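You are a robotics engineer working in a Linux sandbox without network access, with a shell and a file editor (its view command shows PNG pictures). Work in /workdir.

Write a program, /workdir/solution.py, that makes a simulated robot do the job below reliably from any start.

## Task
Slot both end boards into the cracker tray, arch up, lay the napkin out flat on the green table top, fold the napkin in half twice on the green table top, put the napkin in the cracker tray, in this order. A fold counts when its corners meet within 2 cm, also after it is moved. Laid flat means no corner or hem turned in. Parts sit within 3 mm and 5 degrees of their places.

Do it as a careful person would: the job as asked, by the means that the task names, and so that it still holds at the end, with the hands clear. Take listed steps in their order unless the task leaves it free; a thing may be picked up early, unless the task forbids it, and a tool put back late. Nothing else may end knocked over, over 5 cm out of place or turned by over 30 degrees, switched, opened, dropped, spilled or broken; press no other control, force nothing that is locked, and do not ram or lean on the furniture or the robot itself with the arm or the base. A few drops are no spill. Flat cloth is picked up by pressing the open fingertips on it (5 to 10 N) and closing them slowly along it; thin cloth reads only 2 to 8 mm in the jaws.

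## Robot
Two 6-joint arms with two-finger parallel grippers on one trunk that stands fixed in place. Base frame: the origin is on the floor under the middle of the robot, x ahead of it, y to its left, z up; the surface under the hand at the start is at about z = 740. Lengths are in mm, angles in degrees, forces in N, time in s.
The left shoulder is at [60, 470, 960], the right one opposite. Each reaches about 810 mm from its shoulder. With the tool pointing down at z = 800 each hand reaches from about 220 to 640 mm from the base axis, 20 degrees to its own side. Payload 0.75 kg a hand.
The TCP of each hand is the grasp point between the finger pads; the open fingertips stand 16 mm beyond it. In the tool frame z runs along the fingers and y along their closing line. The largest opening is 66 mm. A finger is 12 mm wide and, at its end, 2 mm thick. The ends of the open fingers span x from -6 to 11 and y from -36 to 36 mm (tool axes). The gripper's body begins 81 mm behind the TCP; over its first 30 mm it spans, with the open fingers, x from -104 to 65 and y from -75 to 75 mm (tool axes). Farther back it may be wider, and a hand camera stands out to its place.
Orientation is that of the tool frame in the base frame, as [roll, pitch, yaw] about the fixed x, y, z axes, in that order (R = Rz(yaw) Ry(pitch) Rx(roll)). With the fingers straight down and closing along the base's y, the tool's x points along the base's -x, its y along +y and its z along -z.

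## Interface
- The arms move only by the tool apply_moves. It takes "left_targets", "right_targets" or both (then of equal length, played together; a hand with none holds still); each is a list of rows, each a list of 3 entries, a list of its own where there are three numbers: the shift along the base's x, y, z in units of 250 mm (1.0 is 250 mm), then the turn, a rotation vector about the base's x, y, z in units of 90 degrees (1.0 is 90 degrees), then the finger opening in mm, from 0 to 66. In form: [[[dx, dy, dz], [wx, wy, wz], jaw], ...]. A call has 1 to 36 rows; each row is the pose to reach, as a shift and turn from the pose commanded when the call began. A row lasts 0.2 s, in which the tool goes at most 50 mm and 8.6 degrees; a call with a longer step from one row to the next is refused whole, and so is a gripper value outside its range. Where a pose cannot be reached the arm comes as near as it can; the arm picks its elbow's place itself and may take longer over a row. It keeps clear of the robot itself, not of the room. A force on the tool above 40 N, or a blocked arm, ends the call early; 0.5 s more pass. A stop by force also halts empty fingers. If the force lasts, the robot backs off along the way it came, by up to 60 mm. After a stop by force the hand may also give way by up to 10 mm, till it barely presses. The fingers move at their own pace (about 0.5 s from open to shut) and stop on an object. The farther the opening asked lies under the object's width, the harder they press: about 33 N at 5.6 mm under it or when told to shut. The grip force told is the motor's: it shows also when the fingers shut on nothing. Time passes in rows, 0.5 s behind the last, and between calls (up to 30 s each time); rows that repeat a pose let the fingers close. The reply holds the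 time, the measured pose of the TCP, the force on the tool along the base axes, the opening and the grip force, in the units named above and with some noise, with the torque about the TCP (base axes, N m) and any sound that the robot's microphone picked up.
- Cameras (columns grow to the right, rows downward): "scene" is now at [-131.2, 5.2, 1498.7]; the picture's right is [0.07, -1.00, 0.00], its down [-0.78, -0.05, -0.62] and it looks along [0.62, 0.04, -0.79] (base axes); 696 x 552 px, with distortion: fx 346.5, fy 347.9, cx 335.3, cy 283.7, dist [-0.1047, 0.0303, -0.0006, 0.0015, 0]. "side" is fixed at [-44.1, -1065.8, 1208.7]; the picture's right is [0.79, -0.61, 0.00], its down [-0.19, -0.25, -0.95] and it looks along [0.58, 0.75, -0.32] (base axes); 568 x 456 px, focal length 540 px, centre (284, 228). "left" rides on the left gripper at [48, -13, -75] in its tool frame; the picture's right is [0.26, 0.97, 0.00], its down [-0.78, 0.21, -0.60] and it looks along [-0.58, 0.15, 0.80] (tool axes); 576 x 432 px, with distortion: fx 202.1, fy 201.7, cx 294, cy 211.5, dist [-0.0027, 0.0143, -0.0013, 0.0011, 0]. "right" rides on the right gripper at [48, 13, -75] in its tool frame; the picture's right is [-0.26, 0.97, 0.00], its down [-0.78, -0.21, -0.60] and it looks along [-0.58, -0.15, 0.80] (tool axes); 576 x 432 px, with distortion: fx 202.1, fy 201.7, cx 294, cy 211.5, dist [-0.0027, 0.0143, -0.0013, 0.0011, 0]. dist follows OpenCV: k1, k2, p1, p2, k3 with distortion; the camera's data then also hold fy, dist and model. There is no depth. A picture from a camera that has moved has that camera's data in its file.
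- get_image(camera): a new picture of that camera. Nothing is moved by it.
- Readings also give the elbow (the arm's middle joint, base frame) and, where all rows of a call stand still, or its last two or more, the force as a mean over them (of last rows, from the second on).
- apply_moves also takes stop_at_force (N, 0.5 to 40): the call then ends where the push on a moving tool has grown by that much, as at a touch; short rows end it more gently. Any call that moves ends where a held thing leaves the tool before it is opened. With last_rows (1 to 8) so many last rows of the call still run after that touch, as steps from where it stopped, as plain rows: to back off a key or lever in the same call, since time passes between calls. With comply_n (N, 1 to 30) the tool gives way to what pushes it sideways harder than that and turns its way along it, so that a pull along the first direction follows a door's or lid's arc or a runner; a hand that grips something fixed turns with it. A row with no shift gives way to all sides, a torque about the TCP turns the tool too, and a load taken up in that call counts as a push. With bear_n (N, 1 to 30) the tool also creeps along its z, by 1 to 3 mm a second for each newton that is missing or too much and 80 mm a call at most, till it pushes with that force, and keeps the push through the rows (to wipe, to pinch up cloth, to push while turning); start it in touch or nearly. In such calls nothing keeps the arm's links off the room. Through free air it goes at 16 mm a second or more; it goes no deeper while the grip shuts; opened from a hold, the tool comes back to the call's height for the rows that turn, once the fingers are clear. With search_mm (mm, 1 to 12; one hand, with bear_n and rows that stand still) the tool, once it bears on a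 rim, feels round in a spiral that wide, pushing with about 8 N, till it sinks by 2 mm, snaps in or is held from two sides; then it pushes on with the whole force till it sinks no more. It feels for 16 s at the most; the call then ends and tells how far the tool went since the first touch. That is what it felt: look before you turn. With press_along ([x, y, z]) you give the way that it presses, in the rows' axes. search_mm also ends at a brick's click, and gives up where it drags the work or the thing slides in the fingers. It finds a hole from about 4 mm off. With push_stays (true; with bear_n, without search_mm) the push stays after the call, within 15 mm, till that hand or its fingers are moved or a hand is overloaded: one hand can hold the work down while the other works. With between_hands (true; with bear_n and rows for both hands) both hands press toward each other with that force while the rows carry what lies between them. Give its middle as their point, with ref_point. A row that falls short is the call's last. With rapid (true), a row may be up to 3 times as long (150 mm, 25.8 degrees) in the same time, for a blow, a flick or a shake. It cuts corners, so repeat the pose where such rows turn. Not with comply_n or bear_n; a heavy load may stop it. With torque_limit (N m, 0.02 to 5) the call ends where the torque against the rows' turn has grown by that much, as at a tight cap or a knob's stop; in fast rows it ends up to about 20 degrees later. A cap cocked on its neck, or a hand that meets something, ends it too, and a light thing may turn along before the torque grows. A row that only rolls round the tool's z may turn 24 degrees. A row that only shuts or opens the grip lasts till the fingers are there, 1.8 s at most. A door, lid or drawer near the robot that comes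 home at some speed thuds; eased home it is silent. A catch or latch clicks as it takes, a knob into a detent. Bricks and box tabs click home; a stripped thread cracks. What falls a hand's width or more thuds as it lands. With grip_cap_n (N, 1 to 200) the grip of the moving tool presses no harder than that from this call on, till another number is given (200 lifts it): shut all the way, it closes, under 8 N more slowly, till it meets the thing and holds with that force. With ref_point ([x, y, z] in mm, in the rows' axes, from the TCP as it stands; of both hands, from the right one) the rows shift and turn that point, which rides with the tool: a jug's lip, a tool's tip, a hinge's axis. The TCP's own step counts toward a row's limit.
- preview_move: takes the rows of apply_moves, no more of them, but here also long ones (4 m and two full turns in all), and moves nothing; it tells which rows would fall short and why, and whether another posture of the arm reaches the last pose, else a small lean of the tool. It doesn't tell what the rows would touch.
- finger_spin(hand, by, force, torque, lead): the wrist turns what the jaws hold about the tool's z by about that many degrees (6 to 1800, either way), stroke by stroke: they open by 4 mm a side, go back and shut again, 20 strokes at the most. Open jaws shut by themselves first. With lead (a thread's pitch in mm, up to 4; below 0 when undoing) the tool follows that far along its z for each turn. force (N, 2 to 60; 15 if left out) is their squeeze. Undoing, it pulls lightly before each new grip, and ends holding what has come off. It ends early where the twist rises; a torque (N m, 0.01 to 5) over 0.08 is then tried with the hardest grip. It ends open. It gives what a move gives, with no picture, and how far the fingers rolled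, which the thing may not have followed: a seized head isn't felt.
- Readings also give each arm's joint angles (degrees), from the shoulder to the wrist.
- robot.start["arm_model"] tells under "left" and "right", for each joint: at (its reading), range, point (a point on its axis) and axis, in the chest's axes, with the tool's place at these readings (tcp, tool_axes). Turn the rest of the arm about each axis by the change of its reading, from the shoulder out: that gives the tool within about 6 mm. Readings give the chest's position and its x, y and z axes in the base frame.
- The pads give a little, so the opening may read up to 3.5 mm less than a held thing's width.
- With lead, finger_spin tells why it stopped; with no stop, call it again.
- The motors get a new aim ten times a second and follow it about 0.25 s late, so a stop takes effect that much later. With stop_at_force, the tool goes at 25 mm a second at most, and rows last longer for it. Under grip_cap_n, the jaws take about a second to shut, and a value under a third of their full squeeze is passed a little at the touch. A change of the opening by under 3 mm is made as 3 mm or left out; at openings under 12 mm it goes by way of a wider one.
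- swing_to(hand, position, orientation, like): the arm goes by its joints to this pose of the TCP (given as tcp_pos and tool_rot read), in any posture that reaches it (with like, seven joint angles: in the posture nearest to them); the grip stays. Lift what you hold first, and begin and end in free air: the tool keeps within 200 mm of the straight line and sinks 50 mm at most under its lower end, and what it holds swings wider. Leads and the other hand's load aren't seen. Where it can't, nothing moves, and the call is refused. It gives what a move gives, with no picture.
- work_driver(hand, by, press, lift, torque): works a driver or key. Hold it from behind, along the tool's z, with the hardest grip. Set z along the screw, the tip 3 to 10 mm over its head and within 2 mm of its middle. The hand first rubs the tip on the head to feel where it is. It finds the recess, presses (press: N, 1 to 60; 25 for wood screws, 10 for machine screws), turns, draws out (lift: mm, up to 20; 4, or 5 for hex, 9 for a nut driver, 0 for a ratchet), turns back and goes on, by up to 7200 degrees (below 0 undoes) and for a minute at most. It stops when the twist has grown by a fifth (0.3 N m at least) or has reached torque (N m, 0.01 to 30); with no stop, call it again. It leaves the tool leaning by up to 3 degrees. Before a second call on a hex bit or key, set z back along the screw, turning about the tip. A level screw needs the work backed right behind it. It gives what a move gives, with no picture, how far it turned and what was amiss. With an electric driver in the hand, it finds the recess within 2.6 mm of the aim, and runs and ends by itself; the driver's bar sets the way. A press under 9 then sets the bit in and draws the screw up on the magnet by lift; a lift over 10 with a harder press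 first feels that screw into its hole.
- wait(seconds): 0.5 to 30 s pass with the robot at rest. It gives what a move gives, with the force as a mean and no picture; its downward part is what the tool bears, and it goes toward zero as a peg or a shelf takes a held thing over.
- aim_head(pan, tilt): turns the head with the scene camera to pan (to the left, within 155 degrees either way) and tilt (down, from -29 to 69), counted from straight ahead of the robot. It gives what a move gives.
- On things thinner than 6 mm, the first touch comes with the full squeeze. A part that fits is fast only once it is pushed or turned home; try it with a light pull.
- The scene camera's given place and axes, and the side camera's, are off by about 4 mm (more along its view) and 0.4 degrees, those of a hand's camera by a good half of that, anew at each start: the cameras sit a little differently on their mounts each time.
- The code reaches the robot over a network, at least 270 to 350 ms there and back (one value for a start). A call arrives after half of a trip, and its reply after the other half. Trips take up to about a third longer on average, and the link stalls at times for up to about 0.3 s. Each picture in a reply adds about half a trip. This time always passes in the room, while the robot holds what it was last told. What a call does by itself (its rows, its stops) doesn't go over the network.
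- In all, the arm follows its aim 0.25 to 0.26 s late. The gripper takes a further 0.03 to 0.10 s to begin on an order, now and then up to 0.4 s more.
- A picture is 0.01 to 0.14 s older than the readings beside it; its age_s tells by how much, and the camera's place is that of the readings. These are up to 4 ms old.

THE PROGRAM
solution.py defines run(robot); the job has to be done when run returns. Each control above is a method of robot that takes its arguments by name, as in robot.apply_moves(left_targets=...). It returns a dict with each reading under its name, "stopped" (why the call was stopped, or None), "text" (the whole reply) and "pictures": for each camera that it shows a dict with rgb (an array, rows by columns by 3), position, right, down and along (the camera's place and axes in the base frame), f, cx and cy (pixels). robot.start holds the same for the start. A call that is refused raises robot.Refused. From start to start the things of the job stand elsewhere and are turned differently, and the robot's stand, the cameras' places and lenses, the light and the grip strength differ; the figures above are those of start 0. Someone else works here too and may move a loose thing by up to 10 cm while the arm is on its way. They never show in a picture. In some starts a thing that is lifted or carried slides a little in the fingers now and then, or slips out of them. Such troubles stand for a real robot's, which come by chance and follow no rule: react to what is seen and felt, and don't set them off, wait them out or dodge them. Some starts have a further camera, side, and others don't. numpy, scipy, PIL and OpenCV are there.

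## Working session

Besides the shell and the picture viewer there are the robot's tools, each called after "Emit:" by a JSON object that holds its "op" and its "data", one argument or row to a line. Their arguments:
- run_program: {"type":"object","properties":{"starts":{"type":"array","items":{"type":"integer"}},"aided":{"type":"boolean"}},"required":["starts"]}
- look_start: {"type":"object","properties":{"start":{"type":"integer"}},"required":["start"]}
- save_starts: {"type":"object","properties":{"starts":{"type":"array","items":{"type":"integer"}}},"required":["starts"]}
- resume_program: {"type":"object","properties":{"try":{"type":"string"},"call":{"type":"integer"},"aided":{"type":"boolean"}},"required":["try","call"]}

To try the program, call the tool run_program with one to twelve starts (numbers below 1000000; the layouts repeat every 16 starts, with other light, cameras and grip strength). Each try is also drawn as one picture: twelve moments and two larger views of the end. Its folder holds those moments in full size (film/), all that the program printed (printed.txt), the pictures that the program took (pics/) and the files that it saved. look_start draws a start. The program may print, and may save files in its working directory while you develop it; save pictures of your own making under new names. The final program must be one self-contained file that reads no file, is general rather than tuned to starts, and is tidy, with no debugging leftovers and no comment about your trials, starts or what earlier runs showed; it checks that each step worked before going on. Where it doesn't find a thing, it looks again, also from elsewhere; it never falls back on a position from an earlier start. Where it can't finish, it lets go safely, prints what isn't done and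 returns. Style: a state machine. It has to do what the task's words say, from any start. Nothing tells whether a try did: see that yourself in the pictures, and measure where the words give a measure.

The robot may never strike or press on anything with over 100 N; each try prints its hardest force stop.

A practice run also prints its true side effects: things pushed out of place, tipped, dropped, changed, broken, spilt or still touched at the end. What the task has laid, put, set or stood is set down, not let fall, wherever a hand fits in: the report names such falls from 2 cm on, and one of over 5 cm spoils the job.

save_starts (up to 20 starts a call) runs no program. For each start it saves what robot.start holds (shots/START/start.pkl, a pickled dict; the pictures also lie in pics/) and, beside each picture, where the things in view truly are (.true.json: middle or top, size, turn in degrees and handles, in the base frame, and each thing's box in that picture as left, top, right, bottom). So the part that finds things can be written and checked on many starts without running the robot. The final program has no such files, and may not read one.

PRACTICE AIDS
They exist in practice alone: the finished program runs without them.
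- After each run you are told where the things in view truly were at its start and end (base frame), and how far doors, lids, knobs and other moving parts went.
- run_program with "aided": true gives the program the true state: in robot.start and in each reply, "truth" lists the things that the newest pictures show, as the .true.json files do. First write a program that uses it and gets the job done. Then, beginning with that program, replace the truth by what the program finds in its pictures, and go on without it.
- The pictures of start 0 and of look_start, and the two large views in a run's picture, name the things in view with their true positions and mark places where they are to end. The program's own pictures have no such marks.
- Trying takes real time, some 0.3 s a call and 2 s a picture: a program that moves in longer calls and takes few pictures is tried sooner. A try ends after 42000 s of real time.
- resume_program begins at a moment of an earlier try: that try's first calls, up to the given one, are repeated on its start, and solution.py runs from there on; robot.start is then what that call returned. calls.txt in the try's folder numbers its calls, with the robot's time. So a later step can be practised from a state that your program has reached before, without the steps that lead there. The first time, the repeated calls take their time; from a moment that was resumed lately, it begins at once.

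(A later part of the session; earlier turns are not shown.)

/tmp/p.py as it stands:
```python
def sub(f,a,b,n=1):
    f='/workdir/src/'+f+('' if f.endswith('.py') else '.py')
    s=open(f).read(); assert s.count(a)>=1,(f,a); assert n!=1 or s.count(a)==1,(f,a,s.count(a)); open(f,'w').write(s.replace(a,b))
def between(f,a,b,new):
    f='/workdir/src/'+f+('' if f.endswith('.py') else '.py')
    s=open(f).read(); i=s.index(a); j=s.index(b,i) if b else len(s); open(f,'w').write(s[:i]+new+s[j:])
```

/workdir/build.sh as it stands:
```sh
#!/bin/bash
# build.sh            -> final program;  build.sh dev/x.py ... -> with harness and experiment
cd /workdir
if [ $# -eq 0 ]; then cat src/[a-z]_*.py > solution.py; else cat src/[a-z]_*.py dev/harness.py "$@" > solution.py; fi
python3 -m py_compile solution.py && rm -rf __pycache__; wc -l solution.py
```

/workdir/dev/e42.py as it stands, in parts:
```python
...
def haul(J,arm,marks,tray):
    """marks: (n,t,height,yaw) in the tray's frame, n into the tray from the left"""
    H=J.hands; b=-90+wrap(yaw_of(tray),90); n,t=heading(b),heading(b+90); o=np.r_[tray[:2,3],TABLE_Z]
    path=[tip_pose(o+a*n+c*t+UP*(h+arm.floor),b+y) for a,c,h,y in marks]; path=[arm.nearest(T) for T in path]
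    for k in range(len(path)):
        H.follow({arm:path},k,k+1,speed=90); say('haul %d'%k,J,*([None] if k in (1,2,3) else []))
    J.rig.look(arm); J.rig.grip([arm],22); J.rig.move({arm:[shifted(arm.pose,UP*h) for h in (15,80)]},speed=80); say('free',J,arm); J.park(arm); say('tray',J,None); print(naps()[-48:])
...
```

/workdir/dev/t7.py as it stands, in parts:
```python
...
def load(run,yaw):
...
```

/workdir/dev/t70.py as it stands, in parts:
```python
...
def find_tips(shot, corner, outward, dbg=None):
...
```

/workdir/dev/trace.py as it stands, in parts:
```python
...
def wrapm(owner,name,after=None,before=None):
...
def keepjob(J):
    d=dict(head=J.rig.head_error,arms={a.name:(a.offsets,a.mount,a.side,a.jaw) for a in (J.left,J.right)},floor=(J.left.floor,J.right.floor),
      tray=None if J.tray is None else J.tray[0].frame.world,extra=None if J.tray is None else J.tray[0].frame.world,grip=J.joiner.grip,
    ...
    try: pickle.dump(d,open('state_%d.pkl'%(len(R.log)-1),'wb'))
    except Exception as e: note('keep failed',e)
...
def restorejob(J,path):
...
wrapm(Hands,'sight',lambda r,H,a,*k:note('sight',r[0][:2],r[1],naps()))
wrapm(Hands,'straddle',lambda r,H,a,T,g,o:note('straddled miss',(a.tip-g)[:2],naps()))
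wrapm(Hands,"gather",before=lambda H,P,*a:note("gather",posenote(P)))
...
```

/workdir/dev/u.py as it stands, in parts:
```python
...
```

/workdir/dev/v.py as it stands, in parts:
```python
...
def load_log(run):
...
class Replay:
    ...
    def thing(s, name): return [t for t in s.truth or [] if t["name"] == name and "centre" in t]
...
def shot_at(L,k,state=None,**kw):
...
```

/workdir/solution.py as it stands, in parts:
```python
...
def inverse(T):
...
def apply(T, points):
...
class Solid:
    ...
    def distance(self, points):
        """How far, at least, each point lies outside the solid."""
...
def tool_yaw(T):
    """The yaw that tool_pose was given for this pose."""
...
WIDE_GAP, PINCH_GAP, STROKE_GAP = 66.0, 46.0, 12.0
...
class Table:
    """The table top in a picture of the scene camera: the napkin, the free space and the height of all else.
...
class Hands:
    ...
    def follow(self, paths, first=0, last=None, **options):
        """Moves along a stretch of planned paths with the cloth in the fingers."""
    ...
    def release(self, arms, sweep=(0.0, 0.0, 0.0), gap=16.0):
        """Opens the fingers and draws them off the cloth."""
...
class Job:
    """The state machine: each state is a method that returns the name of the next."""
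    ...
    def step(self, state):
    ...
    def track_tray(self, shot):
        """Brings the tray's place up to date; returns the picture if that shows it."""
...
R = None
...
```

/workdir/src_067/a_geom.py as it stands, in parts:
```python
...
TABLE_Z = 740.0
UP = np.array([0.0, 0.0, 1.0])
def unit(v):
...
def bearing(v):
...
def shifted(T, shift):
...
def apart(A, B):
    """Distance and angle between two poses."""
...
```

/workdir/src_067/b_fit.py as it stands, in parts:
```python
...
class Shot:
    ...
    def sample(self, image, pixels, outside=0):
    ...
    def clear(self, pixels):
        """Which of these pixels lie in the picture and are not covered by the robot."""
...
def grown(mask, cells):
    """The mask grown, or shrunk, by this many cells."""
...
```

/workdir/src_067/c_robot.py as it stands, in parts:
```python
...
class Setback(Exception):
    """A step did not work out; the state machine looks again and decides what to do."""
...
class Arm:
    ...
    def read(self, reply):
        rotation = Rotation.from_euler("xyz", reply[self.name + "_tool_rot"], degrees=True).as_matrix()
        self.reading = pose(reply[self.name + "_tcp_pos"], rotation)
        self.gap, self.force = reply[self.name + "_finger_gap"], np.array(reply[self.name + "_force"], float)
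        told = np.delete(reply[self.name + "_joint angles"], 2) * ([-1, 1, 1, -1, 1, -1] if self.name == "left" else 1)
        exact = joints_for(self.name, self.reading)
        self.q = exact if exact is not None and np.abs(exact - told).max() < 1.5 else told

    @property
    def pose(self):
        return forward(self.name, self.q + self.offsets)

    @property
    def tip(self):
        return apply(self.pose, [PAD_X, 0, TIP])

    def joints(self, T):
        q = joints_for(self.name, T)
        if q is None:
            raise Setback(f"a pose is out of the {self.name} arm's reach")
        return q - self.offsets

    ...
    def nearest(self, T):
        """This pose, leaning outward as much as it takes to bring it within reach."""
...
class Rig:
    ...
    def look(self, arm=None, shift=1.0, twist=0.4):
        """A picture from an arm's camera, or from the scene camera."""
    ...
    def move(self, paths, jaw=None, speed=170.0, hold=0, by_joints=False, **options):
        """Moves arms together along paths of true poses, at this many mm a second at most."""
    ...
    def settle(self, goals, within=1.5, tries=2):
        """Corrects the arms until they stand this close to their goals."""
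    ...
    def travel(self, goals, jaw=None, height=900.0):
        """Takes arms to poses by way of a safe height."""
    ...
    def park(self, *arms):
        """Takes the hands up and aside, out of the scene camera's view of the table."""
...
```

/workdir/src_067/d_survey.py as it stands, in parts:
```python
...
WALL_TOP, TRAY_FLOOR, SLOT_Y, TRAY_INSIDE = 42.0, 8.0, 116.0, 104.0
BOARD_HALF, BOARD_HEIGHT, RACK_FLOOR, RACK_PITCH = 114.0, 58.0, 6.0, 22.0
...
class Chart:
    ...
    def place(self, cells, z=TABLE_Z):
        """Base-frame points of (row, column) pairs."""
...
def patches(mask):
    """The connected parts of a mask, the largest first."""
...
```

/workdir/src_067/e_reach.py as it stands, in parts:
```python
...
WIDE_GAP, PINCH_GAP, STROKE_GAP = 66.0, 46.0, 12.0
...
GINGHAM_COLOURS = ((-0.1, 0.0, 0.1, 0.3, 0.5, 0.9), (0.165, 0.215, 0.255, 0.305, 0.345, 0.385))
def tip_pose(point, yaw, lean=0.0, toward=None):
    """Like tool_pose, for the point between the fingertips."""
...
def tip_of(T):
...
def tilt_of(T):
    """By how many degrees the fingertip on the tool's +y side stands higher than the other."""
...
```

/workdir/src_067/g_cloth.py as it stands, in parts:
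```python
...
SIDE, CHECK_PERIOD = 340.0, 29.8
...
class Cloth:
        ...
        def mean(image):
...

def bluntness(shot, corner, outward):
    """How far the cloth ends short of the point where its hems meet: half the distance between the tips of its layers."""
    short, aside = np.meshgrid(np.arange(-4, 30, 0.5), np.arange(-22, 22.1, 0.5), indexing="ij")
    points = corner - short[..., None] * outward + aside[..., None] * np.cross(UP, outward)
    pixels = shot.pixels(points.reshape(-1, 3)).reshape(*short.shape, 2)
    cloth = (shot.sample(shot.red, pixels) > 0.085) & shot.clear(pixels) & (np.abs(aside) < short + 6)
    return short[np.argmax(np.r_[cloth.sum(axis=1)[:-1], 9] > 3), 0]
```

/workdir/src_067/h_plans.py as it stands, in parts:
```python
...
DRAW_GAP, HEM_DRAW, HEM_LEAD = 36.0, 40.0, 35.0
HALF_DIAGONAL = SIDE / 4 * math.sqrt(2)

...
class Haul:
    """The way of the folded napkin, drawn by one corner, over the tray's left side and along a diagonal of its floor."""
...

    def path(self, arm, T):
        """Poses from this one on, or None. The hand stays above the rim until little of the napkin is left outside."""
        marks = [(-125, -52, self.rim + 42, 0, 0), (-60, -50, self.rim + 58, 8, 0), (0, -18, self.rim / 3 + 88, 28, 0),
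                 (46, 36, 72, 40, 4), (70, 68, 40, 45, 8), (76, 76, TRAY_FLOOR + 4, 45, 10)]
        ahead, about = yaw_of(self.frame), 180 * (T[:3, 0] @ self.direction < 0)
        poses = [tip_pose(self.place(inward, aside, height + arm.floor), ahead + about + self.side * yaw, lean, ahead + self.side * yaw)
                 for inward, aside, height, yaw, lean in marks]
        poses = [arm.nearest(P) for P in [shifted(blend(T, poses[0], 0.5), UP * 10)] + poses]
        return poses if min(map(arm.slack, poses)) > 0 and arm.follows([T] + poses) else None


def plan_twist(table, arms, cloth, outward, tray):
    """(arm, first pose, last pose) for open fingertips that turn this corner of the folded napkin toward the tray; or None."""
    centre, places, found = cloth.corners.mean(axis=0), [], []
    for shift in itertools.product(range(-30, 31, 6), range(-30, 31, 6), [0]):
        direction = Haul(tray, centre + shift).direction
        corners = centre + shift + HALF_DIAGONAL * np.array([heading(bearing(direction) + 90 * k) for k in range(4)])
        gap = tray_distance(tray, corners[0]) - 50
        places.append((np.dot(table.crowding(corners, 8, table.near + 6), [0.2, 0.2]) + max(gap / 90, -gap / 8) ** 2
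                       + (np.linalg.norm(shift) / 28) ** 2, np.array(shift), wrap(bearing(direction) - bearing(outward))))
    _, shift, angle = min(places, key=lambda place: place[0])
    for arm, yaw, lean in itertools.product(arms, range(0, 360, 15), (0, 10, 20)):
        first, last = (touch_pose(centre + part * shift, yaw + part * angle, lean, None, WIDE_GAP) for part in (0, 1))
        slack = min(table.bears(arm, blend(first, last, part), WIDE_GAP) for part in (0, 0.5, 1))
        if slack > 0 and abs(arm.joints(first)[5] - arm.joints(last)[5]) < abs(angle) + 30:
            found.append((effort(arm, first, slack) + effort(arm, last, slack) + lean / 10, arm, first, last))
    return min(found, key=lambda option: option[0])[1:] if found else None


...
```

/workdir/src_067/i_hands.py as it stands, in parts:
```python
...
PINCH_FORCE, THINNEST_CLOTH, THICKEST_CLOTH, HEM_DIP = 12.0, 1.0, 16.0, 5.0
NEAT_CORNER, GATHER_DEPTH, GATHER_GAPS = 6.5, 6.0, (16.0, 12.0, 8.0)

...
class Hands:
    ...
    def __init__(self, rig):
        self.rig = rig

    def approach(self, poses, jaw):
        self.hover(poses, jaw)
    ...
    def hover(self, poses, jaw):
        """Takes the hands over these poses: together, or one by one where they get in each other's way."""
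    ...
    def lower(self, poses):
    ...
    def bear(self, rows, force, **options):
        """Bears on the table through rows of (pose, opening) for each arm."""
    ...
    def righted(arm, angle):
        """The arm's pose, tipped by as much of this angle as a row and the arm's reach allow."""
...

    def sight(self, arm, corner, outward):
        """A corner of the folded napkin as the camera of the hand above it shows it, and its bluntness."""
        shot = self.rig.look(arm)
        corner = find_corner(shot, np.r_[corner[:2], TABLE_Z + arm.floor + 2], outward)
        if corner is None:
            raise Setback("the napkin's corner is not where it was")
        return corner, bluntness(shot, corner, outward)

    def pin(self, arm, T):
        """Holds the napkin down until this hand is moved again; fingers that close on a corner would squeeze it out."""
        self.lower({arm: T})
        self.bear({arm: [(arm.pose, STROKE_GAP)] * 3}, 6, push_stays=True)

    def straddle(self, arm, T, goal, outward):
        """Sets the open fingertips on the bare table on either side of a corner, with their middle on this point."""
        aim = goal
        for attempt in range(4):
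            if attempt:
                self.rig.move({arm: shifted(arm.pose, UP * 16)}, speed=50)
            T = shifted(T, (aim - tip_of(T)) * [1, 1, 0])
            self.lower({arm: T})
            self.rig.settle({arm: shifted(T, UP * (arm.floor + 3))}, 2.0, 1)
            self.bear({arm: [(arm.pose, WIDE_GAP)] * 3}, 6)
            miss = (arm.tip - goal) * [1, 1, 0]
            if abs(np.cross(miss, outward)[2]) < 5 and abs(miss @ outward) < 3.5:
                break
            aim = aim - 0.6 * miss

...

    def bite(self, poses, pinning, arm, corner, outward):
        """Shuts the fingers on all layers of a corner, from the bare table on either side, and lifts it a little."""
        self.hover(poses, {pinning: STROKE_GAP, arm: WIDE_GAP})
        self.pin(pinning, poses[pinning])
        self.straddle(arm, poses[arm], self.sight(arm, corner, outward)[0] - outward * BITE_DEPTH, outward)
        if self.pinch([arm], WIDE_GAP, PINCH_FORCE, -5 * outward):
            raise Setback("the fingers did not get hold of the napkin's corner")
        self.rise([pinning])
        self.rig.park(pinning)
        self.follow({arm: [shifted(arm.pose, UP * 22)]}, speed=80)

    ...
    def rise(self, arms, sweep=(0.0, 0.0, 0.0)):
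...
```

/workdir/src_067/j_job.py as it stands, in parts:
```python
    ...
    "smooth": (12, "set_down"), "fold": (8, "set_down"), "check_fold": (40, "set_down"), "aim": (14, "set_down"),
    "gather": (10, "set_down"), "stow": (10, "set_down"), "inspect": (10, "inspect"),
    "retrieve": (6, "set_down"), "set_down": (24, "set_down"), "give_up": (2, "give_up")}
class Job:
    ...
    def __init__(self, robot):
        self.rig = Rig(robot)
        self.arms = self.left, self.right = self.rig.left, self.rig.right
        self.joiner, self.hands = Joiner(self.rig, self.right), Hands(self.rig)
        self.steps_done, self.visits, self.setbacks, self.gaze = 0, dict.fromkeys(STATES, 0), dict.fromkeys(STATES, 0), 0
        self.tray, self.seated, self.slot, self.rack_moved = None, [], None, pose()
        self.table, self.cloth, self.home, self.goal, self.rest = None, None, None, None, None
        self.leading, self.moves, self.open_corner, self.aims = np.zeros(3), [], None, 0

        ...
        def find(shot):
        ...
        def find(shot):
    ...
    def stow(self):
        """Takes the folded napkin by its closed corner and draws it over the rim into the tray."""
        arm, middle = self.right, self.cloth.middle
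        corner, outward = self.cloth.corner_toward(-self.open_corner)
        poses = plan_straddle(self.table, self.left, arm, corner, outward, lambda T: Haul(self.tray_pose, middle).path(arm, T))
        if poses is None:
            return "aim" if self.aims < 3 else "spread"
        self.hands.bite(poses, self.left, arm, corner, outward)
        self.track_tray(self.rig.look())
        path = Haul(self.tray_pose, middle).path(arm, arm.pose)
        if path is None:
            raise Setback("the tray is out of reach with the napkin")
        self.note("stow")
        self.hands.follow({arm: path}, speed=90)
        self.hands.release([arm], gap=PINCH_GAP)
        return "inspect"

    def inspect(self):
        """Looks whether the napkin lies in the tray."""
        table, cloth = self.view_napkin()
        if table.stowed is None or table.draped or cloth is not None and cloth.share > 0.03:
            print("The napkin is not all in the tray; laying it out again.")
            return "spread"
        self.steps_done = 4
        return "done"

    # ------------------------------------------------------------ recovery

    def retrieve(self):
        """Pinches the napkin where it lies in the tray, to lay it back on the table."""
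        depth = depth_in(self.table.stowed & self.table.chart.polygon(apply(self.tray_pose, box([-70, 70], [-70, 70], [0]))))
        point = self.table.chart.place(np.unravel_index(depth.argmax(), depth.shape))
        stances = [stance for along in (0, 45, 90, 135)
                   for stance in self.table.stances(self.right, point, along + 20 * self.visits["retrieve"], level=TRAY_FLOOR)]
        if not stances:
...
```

View /workdir/v/a.png

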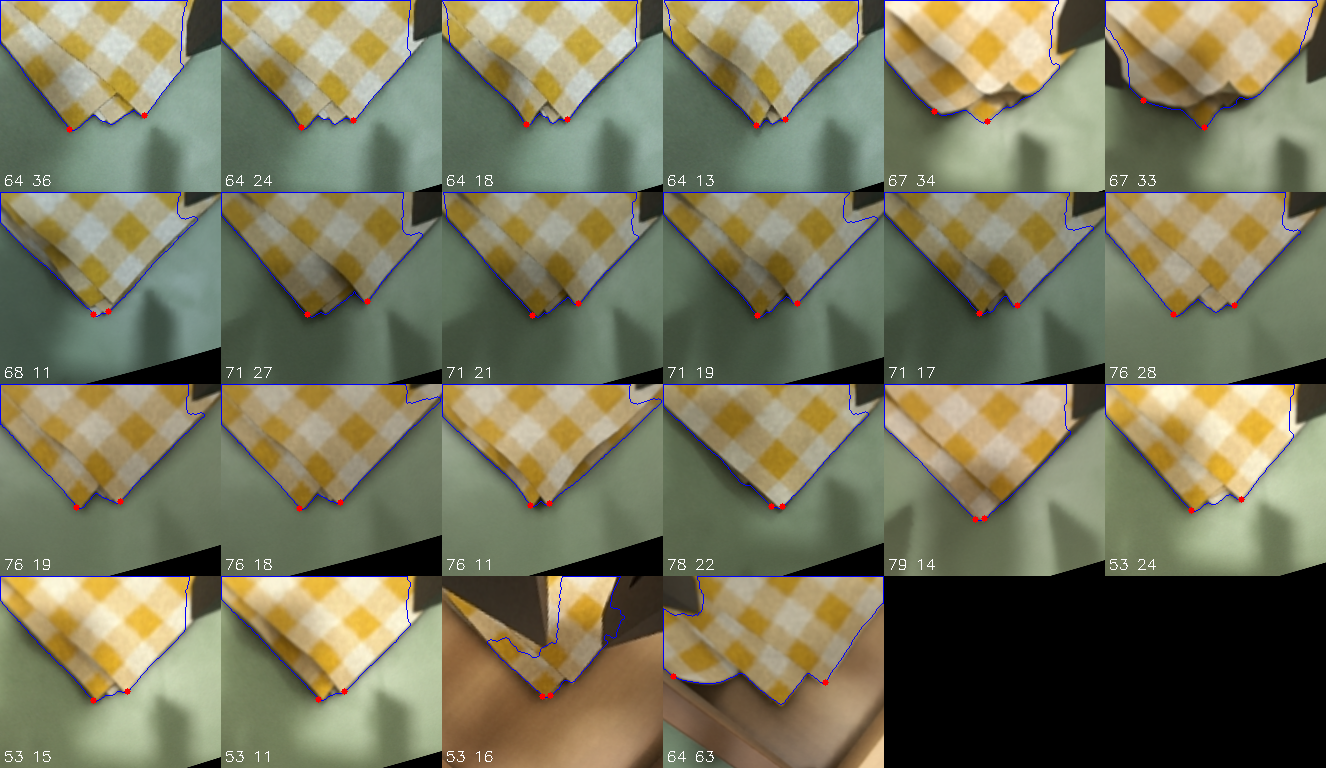

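```bash
cd /workdir
cat > dev/p70.py <<'E'
from p import *
between('g_cloth','def bluntness(',None,'''def find_tips(shot, corner, outward):
    """The two outermost tips of the layers at a corner that is expected here and points this way; or None."""
    ahead, aside = np.meshgrid(np.arange(-60, 40, 0.5), np.arange(-55, 55.1, 0.5), indexing="ij")
    points = corner + ahead[..., None] * outward + aside[..., None] * np.cross(UP, outward)
    pixels = shot.pixels(points.reshape(-1, 3)).reshape(*ahead.shape, 2)
    red, yellow, light = (shot.sample(image, pixels) for image in (shot.red, shot.yellow, shot.light))
    wood = cv2.GaussianBlur((red - np.interp(yellow, *GINGHAM_COLOURS)).astype(np.float32), (0, 0), 1.5) > 0.055
    parts = patches(grown(grown((red > 0.085) & ~wood & (light > 0.2) & shot.clear(pixels), -3), 3))
    cloth = max(parts, key=lambda part: np.sum(part & (yellow > 0.3)), default=None)
    if cloth is None or np.sum(cloth & (yellow > 0.3)) < 400:
        return None
    return np.array([points[cloth][np.argmax((ahead + slant * aside)[cloth])] for slant in (-0.65, 0.65)])
''')
sub('i_hands','NEAT_CORNER, GATHER_DEPTH, GATHER_GAPS = 6.5, 6.0, (16.0, 12.0, 8.0)','NEAT_SPREAD, MOST_SPREAD, GATHER_GAPS = 15.0, 21.0, (14.0, 10.0, 6.0, 6.0)')
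between('i_hands','    def sight(','    def pin(','''    def sight(self, arm, corner, outward, find):
        """What find makes of a corner of the folded napkin in a picture of the hand above it."""
        found = find(self.rig.look(arm), np.r_[corner[:2], TABLE_Z + self.level + arm.floor + 2], outward)
        if found is None:
            raise Setback("the napkin's corner is not where it was")
        return found

''')
sub('i_hands','''        self.rig = rig

    def approach''','''        self.rig = rig

    def approach''')
between('i_hands','    def sight(','    def pin(','''    def sight(self, arm, corner, outward, find):
        """What find makes of a corner of the folded napkin in a picture of the hand above it."""
        found = find(self.rig.look(arm), corner + UP * (arm.floor + 2), outward)
        if found is None:
            raise Setback("the napkin's corner is not where it was")
        return found

    def tips(self, arm, corner, outward):
        """The middle between the tips of a corner's layers, on the level of the point given, and how far they lie apart."""
        tips = self.sight(arm, corner, outward, find_tips)
        return np.r_[tips.mean(axis=0)[:2], corner[2]], np.linalg.norm(tips[0] - tips[1])

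''')
between('i_hands','    def straddle(','    def bite(','''    def straddle(self, arm, T, goal, outward, gap=WIDE_GAP):
        """Sets the open fingertips down on either side of a corner, with their middle on this point."""
        aim = goal
        for attempt in range(4):
            if attempt:
                self.rig.move({arm: shifted(arm.pose, UP * 16)}, speed=50)
            T = shifted(T, (aim - tip_of(T)) * [1, 1, 0])
            self.lower({arm: T})
            self.rig.settle({arm: shifted(T, UP * (arm.floor + 3))}, 2.0, 1)
            self.bear({arm: [(arm.pose, gap)] * 3}, 6)
            miss = (arm.tip - goal) * [1, 1, 0]
            if abs(np.cross(miss, outward)[2]) < 5 and abs(miss @ outward) < 3.5:
                break
            aim = aim - 0.6 * miss

    def nudge(self, arm, T, goal, outward, wide, narrow):
        """Closes the fingers part way about the tips of a corner's layers, which slides them together."""
        self.straddle(arm, T, goal, outward, wide)
        level = self.righted(arm, -1.3 * tilt_of(arm.pose))
        self.bear({arm: [(level, wide)] * 2 + [(level, jaw) for jaw in np.linspace(wide, narrow, 6)[1:]]}, 6)
        self.bear({arm: [(arm.pose, narrow), (arm.pose, narrow + 14)]}, 4)
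        self.rig.move({arm: shifted(arm.pose, UP * 16)}, speed=50)

    def gather(self, poses, pinning, arm, corner, outward):
        """Nudges the tips of a corner's layers together, if they lie apart; returns whether they then meet."""
        self.hover(poses, {pinning: STROKE_GAP, arm: WIDE_GAP})
        corner, spread = self.tips(arm, corner, outward)
        for gap in GATHER_GAPS:
            if spread < NEAT_SPREAD:
                break
            if not pinning.pressing:
                self.pin(pinning, poses[pinning])
            self.nudge(arm, poses[arm], corner - outward * GATHER_DEPTH, outward, WIDE_GAP, gap)
            self.rig.move({arm: shifted(poses[arm], UP * 45)}, jaw=WIDE_GAP, hold=2)
            corner, spread = self.tips(arm, corner, outward)
        self.rise([pinning] if pinning.pressing else [])
        return spread < MOST_SPREAD

''')
sub('i_hands','self.sight(arm, corner, outward)[0] - outward','self.sight(arm, corner, outward, find_corner) - outward')
sub('h_plans','HALF_DIAGONAL = SIDE / 4 * math.sqrt(2)','HALF_DIAGONAL, GATHER_DEPTH = SIDE / 4 * math.sqrt(2), 7.0')
between('h_plans','        marks = [(-125','        ahead, about','''        marks = [(-125, -52, self.rim + 42, 0, 0), (-60, -52, self.rim + 58, 8, 0), (0, -28, self.rim / 3 + 92, 30, 0),
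                 (48, 28, 76, 44, 4), (76, 66, 42, 47, 8), (81, 79, TRAY_FLOOR + 4, 45, 10)]
''')
sub('h_plans','''    def path(self, arm, T):''','''    @property
    def tail(self):
        """Where the opposite corner comes to lie, and the way it points."""
        return self.place(-72, -62, TRAY_FLOOR), unit(self.place(-72, -66, 0) - self.place(0, 0, 0))

    def path(self, arm, T):''')
sub('h_plans','''def plan_twist(''','''def plan_tidy(table, arm, corner, outward, spread):
    """(pose, opening) for fingertips on the tray's floor about the tips of the napkin's corner, clear of the rim; or None."""
    found, wanted = [], min(spread + 36, WIDE_GAP)
    for less, back, turn in itertools.product((0, 8, 16), (0, 6, 12, 20), (0, -15, 15, -30, 30)):
        if found and min(option[0] for option in found) < less / 6 + back / 4 + abs(turn) / 15:
            continue
        stances = table.stances(arm, corner - outward * (GATHER_DEPTH + back), bearing(outward) + 90 + turn, wanted - less, TRAY_FLOOR)
        found += [(less / 6 + back / 4 + abs(turn) / 15 + cost / 4 + (T[:3, 0] @ outward < 0), T, wanted - less) for cost, T in stances]
    return min(found, key=lambda option: option[0])[1:] if found else None


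def plan_twist(''')
sub('j_job','"inspect": (10, "inspect"),','"inspect": (10, "inspect"), "tidy": (8, "inspect"),')
sub('j_job','''        path = Haul(self.tray_pose, middle).path(arm, arm.pose)
''','''        self.haul = Haul(self.tray_pose, middle)
        path = self.haul.path(arm, arm.pose)
''')
sub('j_job','self.open_corner, self.aims = np.zeros(3), [], None, 0','self.open_corner, self.aims, self.haul = np.zeros(3), [], None, 0, None')
between('j_job','        self.steps_done = 4\n','    # ------------------------------------------------------------ recovery','''        return "tidy"

    def tidy(self):
        """Looks from close by whether the corners still meet in the tray, and nudges them together if not."""
        arm, (corner, outward) = self.right, self.haul.tail
        above = arm.nearest(tip_pose(corner - outward * 14 + UP * (BOARD_HEIGHT + 12), bearing(outward)))
        self.rig.travel({arm: above}, jaw=WIDE_GAP, height=860)
        corner, spread = self.hands.tips(arm, corner, outward)
        for gap in GATHER_GAPS[:1] * 2 + GATHER_GAPS[1:]:
            outward = unit(corner - self.haul.place(81, 79, TRAY_FLOOR))
            plan = spread > NEAT_SPREAD + 2 and plan_tidy(self.table, arm, corner, outward, spread)
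            if not plan:
                break
            T, wide = plan
            self.rig.travel({arm: shifted(T, UP * (BOARD_HEIGHT + 8))}, jaw=wide, height=820)
            self.hands.nudge(arm, T, tip_of(T), outward, wide, gap)
            self.rig.move({arm: shifted(T, UP * (BOARD_HEIGHT + 8))}, speed=110)
            self.rig.travel({arm: above}, jaw=WIDE_GAP, height=820)
            corner, spread = self.hands.tips(arm, corner, outward)
        self.rig.park(arm)
        if spread > MOST_SPREAD + 2:
            print("The napkin's corners have come apart; laying it out again.")
            return "spread"
        self.steps_done = 4
        return "done"

''')
E
cd dev; python3 p70.py; cd ..; sed -n '/    def travel/,/    def park/p' src/c_robot.py; sed -n '/    def park/,/^    def [a-z]*(/p' src/c_robot.py | head -40; sed -n '/^def tool_pose/,/^def /p;/^def hand_points/,/^def /p;/^def touch_pose/,/^def /p' src/*.py; grep -n "^TRAY_FLOOR\|SLOT_Y.*=\|BOARD_HEIGHT.*=" src/*.py | head -3
sed -i "s/^wrapm(Hands,'sight'.*/wrapm(Hands,'tips',lambda r,H,a,*k:note('sight',r[0][:2],'spread %.0f'%r[1],naps()))/; s/^wrapm(Hands,'straddle',lambda r,H,a,T,g,o:/wrapm(Hands,'straddle',lambda r,H,a,T,g,*o:/" dev/trace.py
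echo "wrapm(globals(),'plan_tidy',lambda r,t,a,c,o,s:note('plan_tidy',r and (posenote({a:r[0]}),r[1])))
wrapm(Job,'tidy',lambda r,J:note('END',naps(),tb()))" >> dev/trace.py
```

```text
    def travel(self, goals, jaw=None, height=900.0):
        """Takes arms to poses by way of a safe height."""
        paths = {}
        for arm, goal in goals.items():
            paths[arm] = arm.route(*(self.raised(arm, T, height) for T in (arm.pose, goal))) + [goal]
        reply = self.move(paths, jaw, by_joints=True)
        for arm, goal in goals.items():
            if reply["stopped"] or apart(arm.pose, goal)[0] > 30:
                raise Setback(f"the {arm.name} arm did not arrive")

    def park(self, *arms):
    def park(self, *arms):
        """Takes the hands up and aside, out of the scene camera's view of the table."""
        goals = {arm: tool_pose([270, 480 if arm is self.left else -520, 1080], 180) for arm in arms}
        goals = {arm: T for arm, T in goals.items() if apart(arm.pose, T)[0] > 30}
        try:
            if goals:
                self.travel(goals)
        except Setback:
            for arm in goals:
                away = unit((arm.pose[:3, 3] - (self.right if arm is self.left else self.left).pose[:3, 3]) * [0.3, 1, 0])
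                self.move({arm: [arm.nearest(shifted(arm.pose, away * step + UP * step / 3)) for step in (45, 90)]})
            for arm, T in goals.items():
                self.travel({arm: T})

    @staticmethod
    def raised(arm, T, height):
def tool_pose(point, yaw, lean=0.0, toward=None):
    """The tool with its x toward the bearing yaw and its fingers leaning toward another (or the same) bearing."""
    toward = yaw if toward is None else toward
    return pose(point, turn(-heading(toward + 90) * lean) @ rot_z(yaw + 180) @ rot_y(180))


def tool_yaw(T):
def touch_pose(point, yaw, lean, toward, gap):
    """Like tool_pose, for the lowest part of the fingertips."""
    T = tool_pose((0, 0, 0), yaw, lean, toward)
    return shifted(T, point - touch_of(T, gap))


def touch_of(T, gap=0.0):
def hand_points(gap):
    """Points on the outside of the hand behind the fingertips, in the tool's axes."""
    half, carriers = gap / 2, min(gap / 2 + 56, 75)
    return np.vstack([box([-8, 16], [-half - 11, half + 11], [-5]), box([-17, 23], [-half - 24, half + 24], [-30]),
                      box([-25, 31], [-carriers, 0, carriers], [-48]), box([70], [-25, 0, 25], [-72, -110]),
                      box([-35, -20, 15, 32, 47, 62], [-76, -38, 0, 38, 76], [-78]), box([-35, 62], [-76, 0, 76], [-110]),
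                      box([-88, -70, -52], [-35, 0, 35], [-92]), box([-106], [-35, 0, 35], [-92, -130, -170, -215])])


def depth_in(mask):
src/d_survey.py:5:WALL_TOP, TRAY_FLOOR, SLOT_Y, TRAY_INSIDE = 42.0, 8.0, 116.0, 104.0
src/d_survey.py:6:BOARD_HALF, BOARD_HEIGHT, RACK_FLOOR, RACK_PITCH = 114.0, 58.0, 6.0, 22.0
src/j_job.py:386:            self.rig.travel({arm: shifted(T, UP * (BOARD_HEIGHT + 8))}, jaw=wide, height=820)
```

```bash
cd /workdir; cat > dev/e49.py <<'E'
def experiment(R):
    J=Job(R); restorejob(J,'/workdir/runs/067_start64/state_190.pkl'); arm=J.right; arm.jaw=0.0; arm.floor=0.8; J.left.jaw=12.
    J.track_tray(J.rig.look()); J.haul=H=Haul(J.tray_pose,np.array([380.,-5,740]))
    def say(tag):
        n=R.thing('napkin')[0]; C=np.array(n['own_corners']); L=apply(inverse(H.frame),C)*[1,H.side,1]
        print(tag,(apply(inverse(H.frame),arm.tip)*[1,H.side,1]).round().astype(int),' '.join('(%d,%d,%d)'%tuple(c) for c in L.round()),'top',int(n['top_z']-740),'d',int(spatial.distance.pdist(C).max()))
    wrapm(Hands,'tips',lambda r,*a:say('seen %.0f'%r[1])); wrapm(Hands,'straddle',lambda r,*a:say('straddled'))
    J.hands.follow({arm:H.path(arm,arm.pose)},speed=90); J.hands.release([arm],gap=PINCH_GAP); say('released')
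    state='inspect'
    while state in('inspect','tidy'): state=J.step(state)
    print(state); keepjob(J)
E
./build.sh dev/trace.py dev/e49.py; python3 -m pyflakes solution.py 2>/dev/null | head -5
cat > dev/t71.py <<'E'
from v import *
import time
L=load_log('/workdir/runs/067_start64'); k=max(i for i,e in enumerate(L) if e[0]=='get_image' and e[1]['camera']=='scene')
g,shot=shot_at(L,k,'/workdir/runs/067_start64/state_190.pkl'); T=pickle.load(open('/workdir/runs/067_start64/state_190.pkl','rb'))['tray']
t=Table(shot,T); H=Haul(T,np.array([380.,-5,740]))
for a,b,s in [(-72,-62,25),(-85,-55,25),(-85,-55,60),(-72,-66,60),(-55,-85,30),(-95,-60,25)]:
    c=H.place(a,b,TRAY_FLOOR); o=unit(c-H.place(81,79,TRAY_FLOOR)); t0=time.time(); r=plan_tidy(t,g.right,c,o,s)
    print(a,b,s,r and (apply(inverse(H.frame),tip_of(r[0])).round(),round(tool_yaw(r[0])-bearing(o)),round(math.degrees(math.acos(-r[0][2,2]))),r[1]),round(time.time()-t0,1))
E
cd dev; python3 t71.py
```

```text
2781 solution.py
-72 -62 25 (array([-70., -60.,  10.]), 0, 25, 61) 0.0
-85 -55 25 (array([-84., -53.,  10.]), -15, 25, 61) 0.0
-85 -55 60 (array([-84., -52.,  11.]), -15, 30, 66.0) 0.0
-72 -66 60 (array([-70., -64.,  11.]), 0, 30, 66.0) 0.0
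-55 -85 30 (array([-52., -84.,  10.]), 15, 25, 66) 0.0
-95 -60 25 (array([-93., -57.,  11.]), -15, 40, 61) 0.1
```

Emit:
{"op": "resume_program", "data": {
  "try": "067_start64",
  "call": 204,
  "aided": true
}}

```text
start 64: the program ran to its end; ended at 588 s after 61 calls; force stops 0; side effects: none; picture: runs/070_start64/film.png
truly, at the start (base frame, mm): cracker tray middle [418.0, -350.0, 761.0], turned -8.0 degrees; end board middle [612.0, -293.0, 775.0], turned -100.0 degrees; end board middle [655.0, -301.0, 775.0], turned -100.0 degrees; napkin middle [425.0, 376.0, 759.0], its own corners [[376.0, 390.0, 740.0], [350.0, 308.0, 741.0], [526.0, 376.0, 741.0], [437.0, 501.0, 741.0]], 28% lying open; green table top top [595.0, 40.0, 740.0], turned -90.0 degrees; cracker tray top [418.0, -350.0, 748.0], turned -8.0 degrees
truly, at the end (base frame, mm): cracker tray middle [414.0, -351.0, 761.0], turned -7.0 degrees; end board middle [400.0, -465.0, 777.0], turned -7.0 degrees; end board middle [429.0, -236.0, 777.0], turned -7.0 degrees; napkin middle [426.0, -352.0, 756.0], its own corners [[380.0, -251.0, 763.0], [369.0, -257.0, 750.0], [380.0, -250.0, 753.0], [382.0, -249.0, 753.0]], 22% lying open; green table top top [595.0, 40.0, 740.0], turned -90.0 degrees; cracker tray top [414.0, -351.0, 748.0], turned -7.0 degrees; wooden piston middle [400.0, -635.0, 763.0], turned -90.0 degrees; pineapple pulp bundle middle [365.0, -740.0, 763.0], turned -90.0 degrees; small saucer middle [365.0, -740.0, 748.0], turned -90.0 degrees; perforated sleeve middle [535.0, -665.0, 775.0], turned -90.0 degrees
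released [79 78 81] (-77,-65,14) (-52,-79,9) (-96,-38,17) (-77,-61,9) top 43 d 60
seen 63 [-63 -50  79] (-77,-65,14) (-52,-79,9) (-96,-38,17) (-77,-61,9) top 43 d 60
straddled [-75 -53  13] (-79,-64,14) (-54,-79,8) (-99,-37,8) (-78,-61,9) top 43 d 61
seen 33 [-62 -52  79] (-84,-56,17) (-70,-68,11) (-92,-48,11) (-84,-52,10) top 38 d 29
straddled [-79 -52  13] (-84,-56,17) (-70,-68,11) (-92,-48,11) (-84,-52,10) top 36 d 29
seen 23 [-61 -50  80] (-85,-57,19) (-74,-65,11) (-89,-52,11) (-85,-55,11) top 35 d 19
straddled [-79 -57  13] (-85,-57,19) (-74,-65,11) (-89,-52,11) (-85,-55,11) top 35 d 19
seen 21 [-63 -54  78] (-84,-59,19) (-74,-68,13) (-87,-56,11) (-83,-58,12) top 35 d 17
straddled [-80 -56  15] (-84,-59,19) (-74,-68,13) (-87,-56,11) (-83,-58,12) top 35 d 17
seen 18 [-62 -51  79] (-91,-54,23) (-84,-64,12) (-91,-52,13) (-93,-52,13) top 36 d 16
straddled [-89 -50  12] (-91,-54,23) (-84,-63,12) (-92,-53,13) (-94,-51,13) top 36 d 16
seen 17 [-62 -50  80] (-92,-52,23) (-85,-62,10) (-93,-52,13) (-95,-50,13) top 35 d 18
done
calls 61 sim 587 real 607
```

```bash
cd /workdir; cat runs/070_start64/dev.txt | cut -c1-200 | grep -v "bear" | tail -40; python3 -c "
import cv2,numpy as np,glob
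f=sorted(glob.glob('runs/070_start64/pics/*_right.png')); ims=[cv2.imread(x)[20:300,130:470] for x in f]
while len(ims)%4: ims.append(ims[0]*0)
cv2.imwrite('v/a.png',np.vstack([np.hstack(ims[i:i+4]) for i in range(0,len(ims),4)]))"
```

```text
[2 t465 r61] follow r tip [ 486. -437.  756.] F [-5. -1.  6.] gap 3.1 fl 0.8 (365,-264,14) (347,-287,9) (394,-249,17) (368,-265,9) top 45 open 0.22 d [ 6 30 30 32 33 61]
[4 t469 r94] released (365,-264,14) (347,-287,9) (394,-249,17) (368,-265,9) top 43 open 0.23 d [ 6 30 30 32 33 61]
[4 t469 r94] ===== inspect
[4 t469 r94] keep failed Can't pickle <class '<run_path>.Haul'>: import of module '<run_path>' failed
[6 t475 r109] VIEW (365,-264,14) (347,-287,9) (394,-249,17) (368,-265,9) top 43 open 0.23 d [ 6 30 30 32 33 61] stowed True near 248.0
[6 t475 r109] END (365,-264,14) (347,-287,9) (394,-249,17) (368,-265,9) top 43 open 0.23 d [ 6 30 30 32 33 61] [('crack', [416.0, -350.0, 761.0], -8.0, 0), ('end b', [401.0, -464.0, 777.0], -8.0, 0), 
[6 t475 r109] ===== tidy
[6 t475 r109] keep failed Can't pickle <class '<run_path>.Haul'>: import of module '<run_path>' failed
[8 t481 r121] sight [ 373.4 -268.3] spread 63 (365,-264,14) (347,-287,9) (394,-249,17) (368,-265,9) top 43 open 0.23 d [ 6 30 30 32 33 61]
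[8 t481 r121] plan_tidy ('r [ 375. -270.] yaw 123 lean 30', 66.0)
[12 t489 r160] straddled miss [1.4 2.3] (366,-263,14) (348,-285,8) (395,-246,8) (369,-264,9) top 43 open 0.23 d [ 6 29 30 32 34 61]
[18 t505 r288] sight [ 374.4 -261.6] spread 33 (374,-259,17) (361,-271,11) (383,-252,11) (378,-259,10) top 38 open 0.22 d [ 8  9 13 19 21 29]
[18 t505 r288] plan_tidy ('r [ 376. -264.] yaw 122 lean 40', 66.0)
[22 t513 r310] straddled miss [ 2.1 -0.1] (374,-259,17) (361,-271,11) (383,-252,11) (378,-259,10) top 36 open 0.22 d [ 8  9 13 19 21 29]
[28 t525 r369] sight [ 373.9 -260.8] spread 23 (374,-258,19) (364,-267,11) (379,-254,11) (376,-258,11) top 35 open 0.22 d [ 5  8 10 15 16 20]
[28 t525 r369] plan_tidy ('r [ 375. -263.] yaw 122 lean 35', np.float64(59.19482700948644))
[33 t534 r385] straddled miss [-2.6 -0.9] (374,-258,19) (364,-267,11) (379,-254,11) (376,-258,11) top 35 open 0.22 d [ 5  8 10 15 16 20]
[39 t544 r446] sight [ 370.8 -262.4] spread 21 (371,-258,19) (361,-267,13) (375,-256,11) (372,-259,12) top 35 open 0.22 d [ 4  7  9 14 15 18]
[39 t544 r446] plan_tidy ('r [ 372. -265.] yaw 123 lean 35', np.float64(57.148285982556615))
[44 t553 r473] straddled miss [1.8 1.7] (371,-258,19) (361,-267,13) (375,-256,11) (372,-259,12) top 35 open 0.22 d [ 4  7  9 14 15 18]
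[50 t565 r537] sight [ 375.7 -254.8] spread 18 (377,-252,23) (366,-258,12) (379,-252,13) (380,-250,13) top 36 open 0.22 d [ 2 10 11 14 16 17]
[50 t565 r537] plan_tidy ('r [ 378. -256.] yaw 106 lean 25', np.float64(53.50714140001166))
[54 t573 r554] straddled miss [2.6 1.9] (377,-252,23) (367,-258,12) (379,-251,13) (381,-250,13) top 36 open 0.22 d [ 2 10 11 14 16 16]
[60 t583 r601] sight [ 377.9 -254.1] spread 17 (380,-251,23) (369,-257,10) (380,-250,13) (382,-249,13) top 35 open 0.22 d [ 2 10 10 13 16 18]
[61 t587 r607] END (380,-251,23) (369,-257,10) (380,-250,13) (382,-249,13) top 35 open 0.22 d [ 2 10 10 13 16 18] [('crack', [414.0, -351.0, 761.0], -7.0, 0), ('end b', [400.0, -465.0, 777.0], -7.0, 0
[61 t587 r607] keep failed Can't pickle <class '<run_path>.Haul'>: import of module '<run_path>' failed
```

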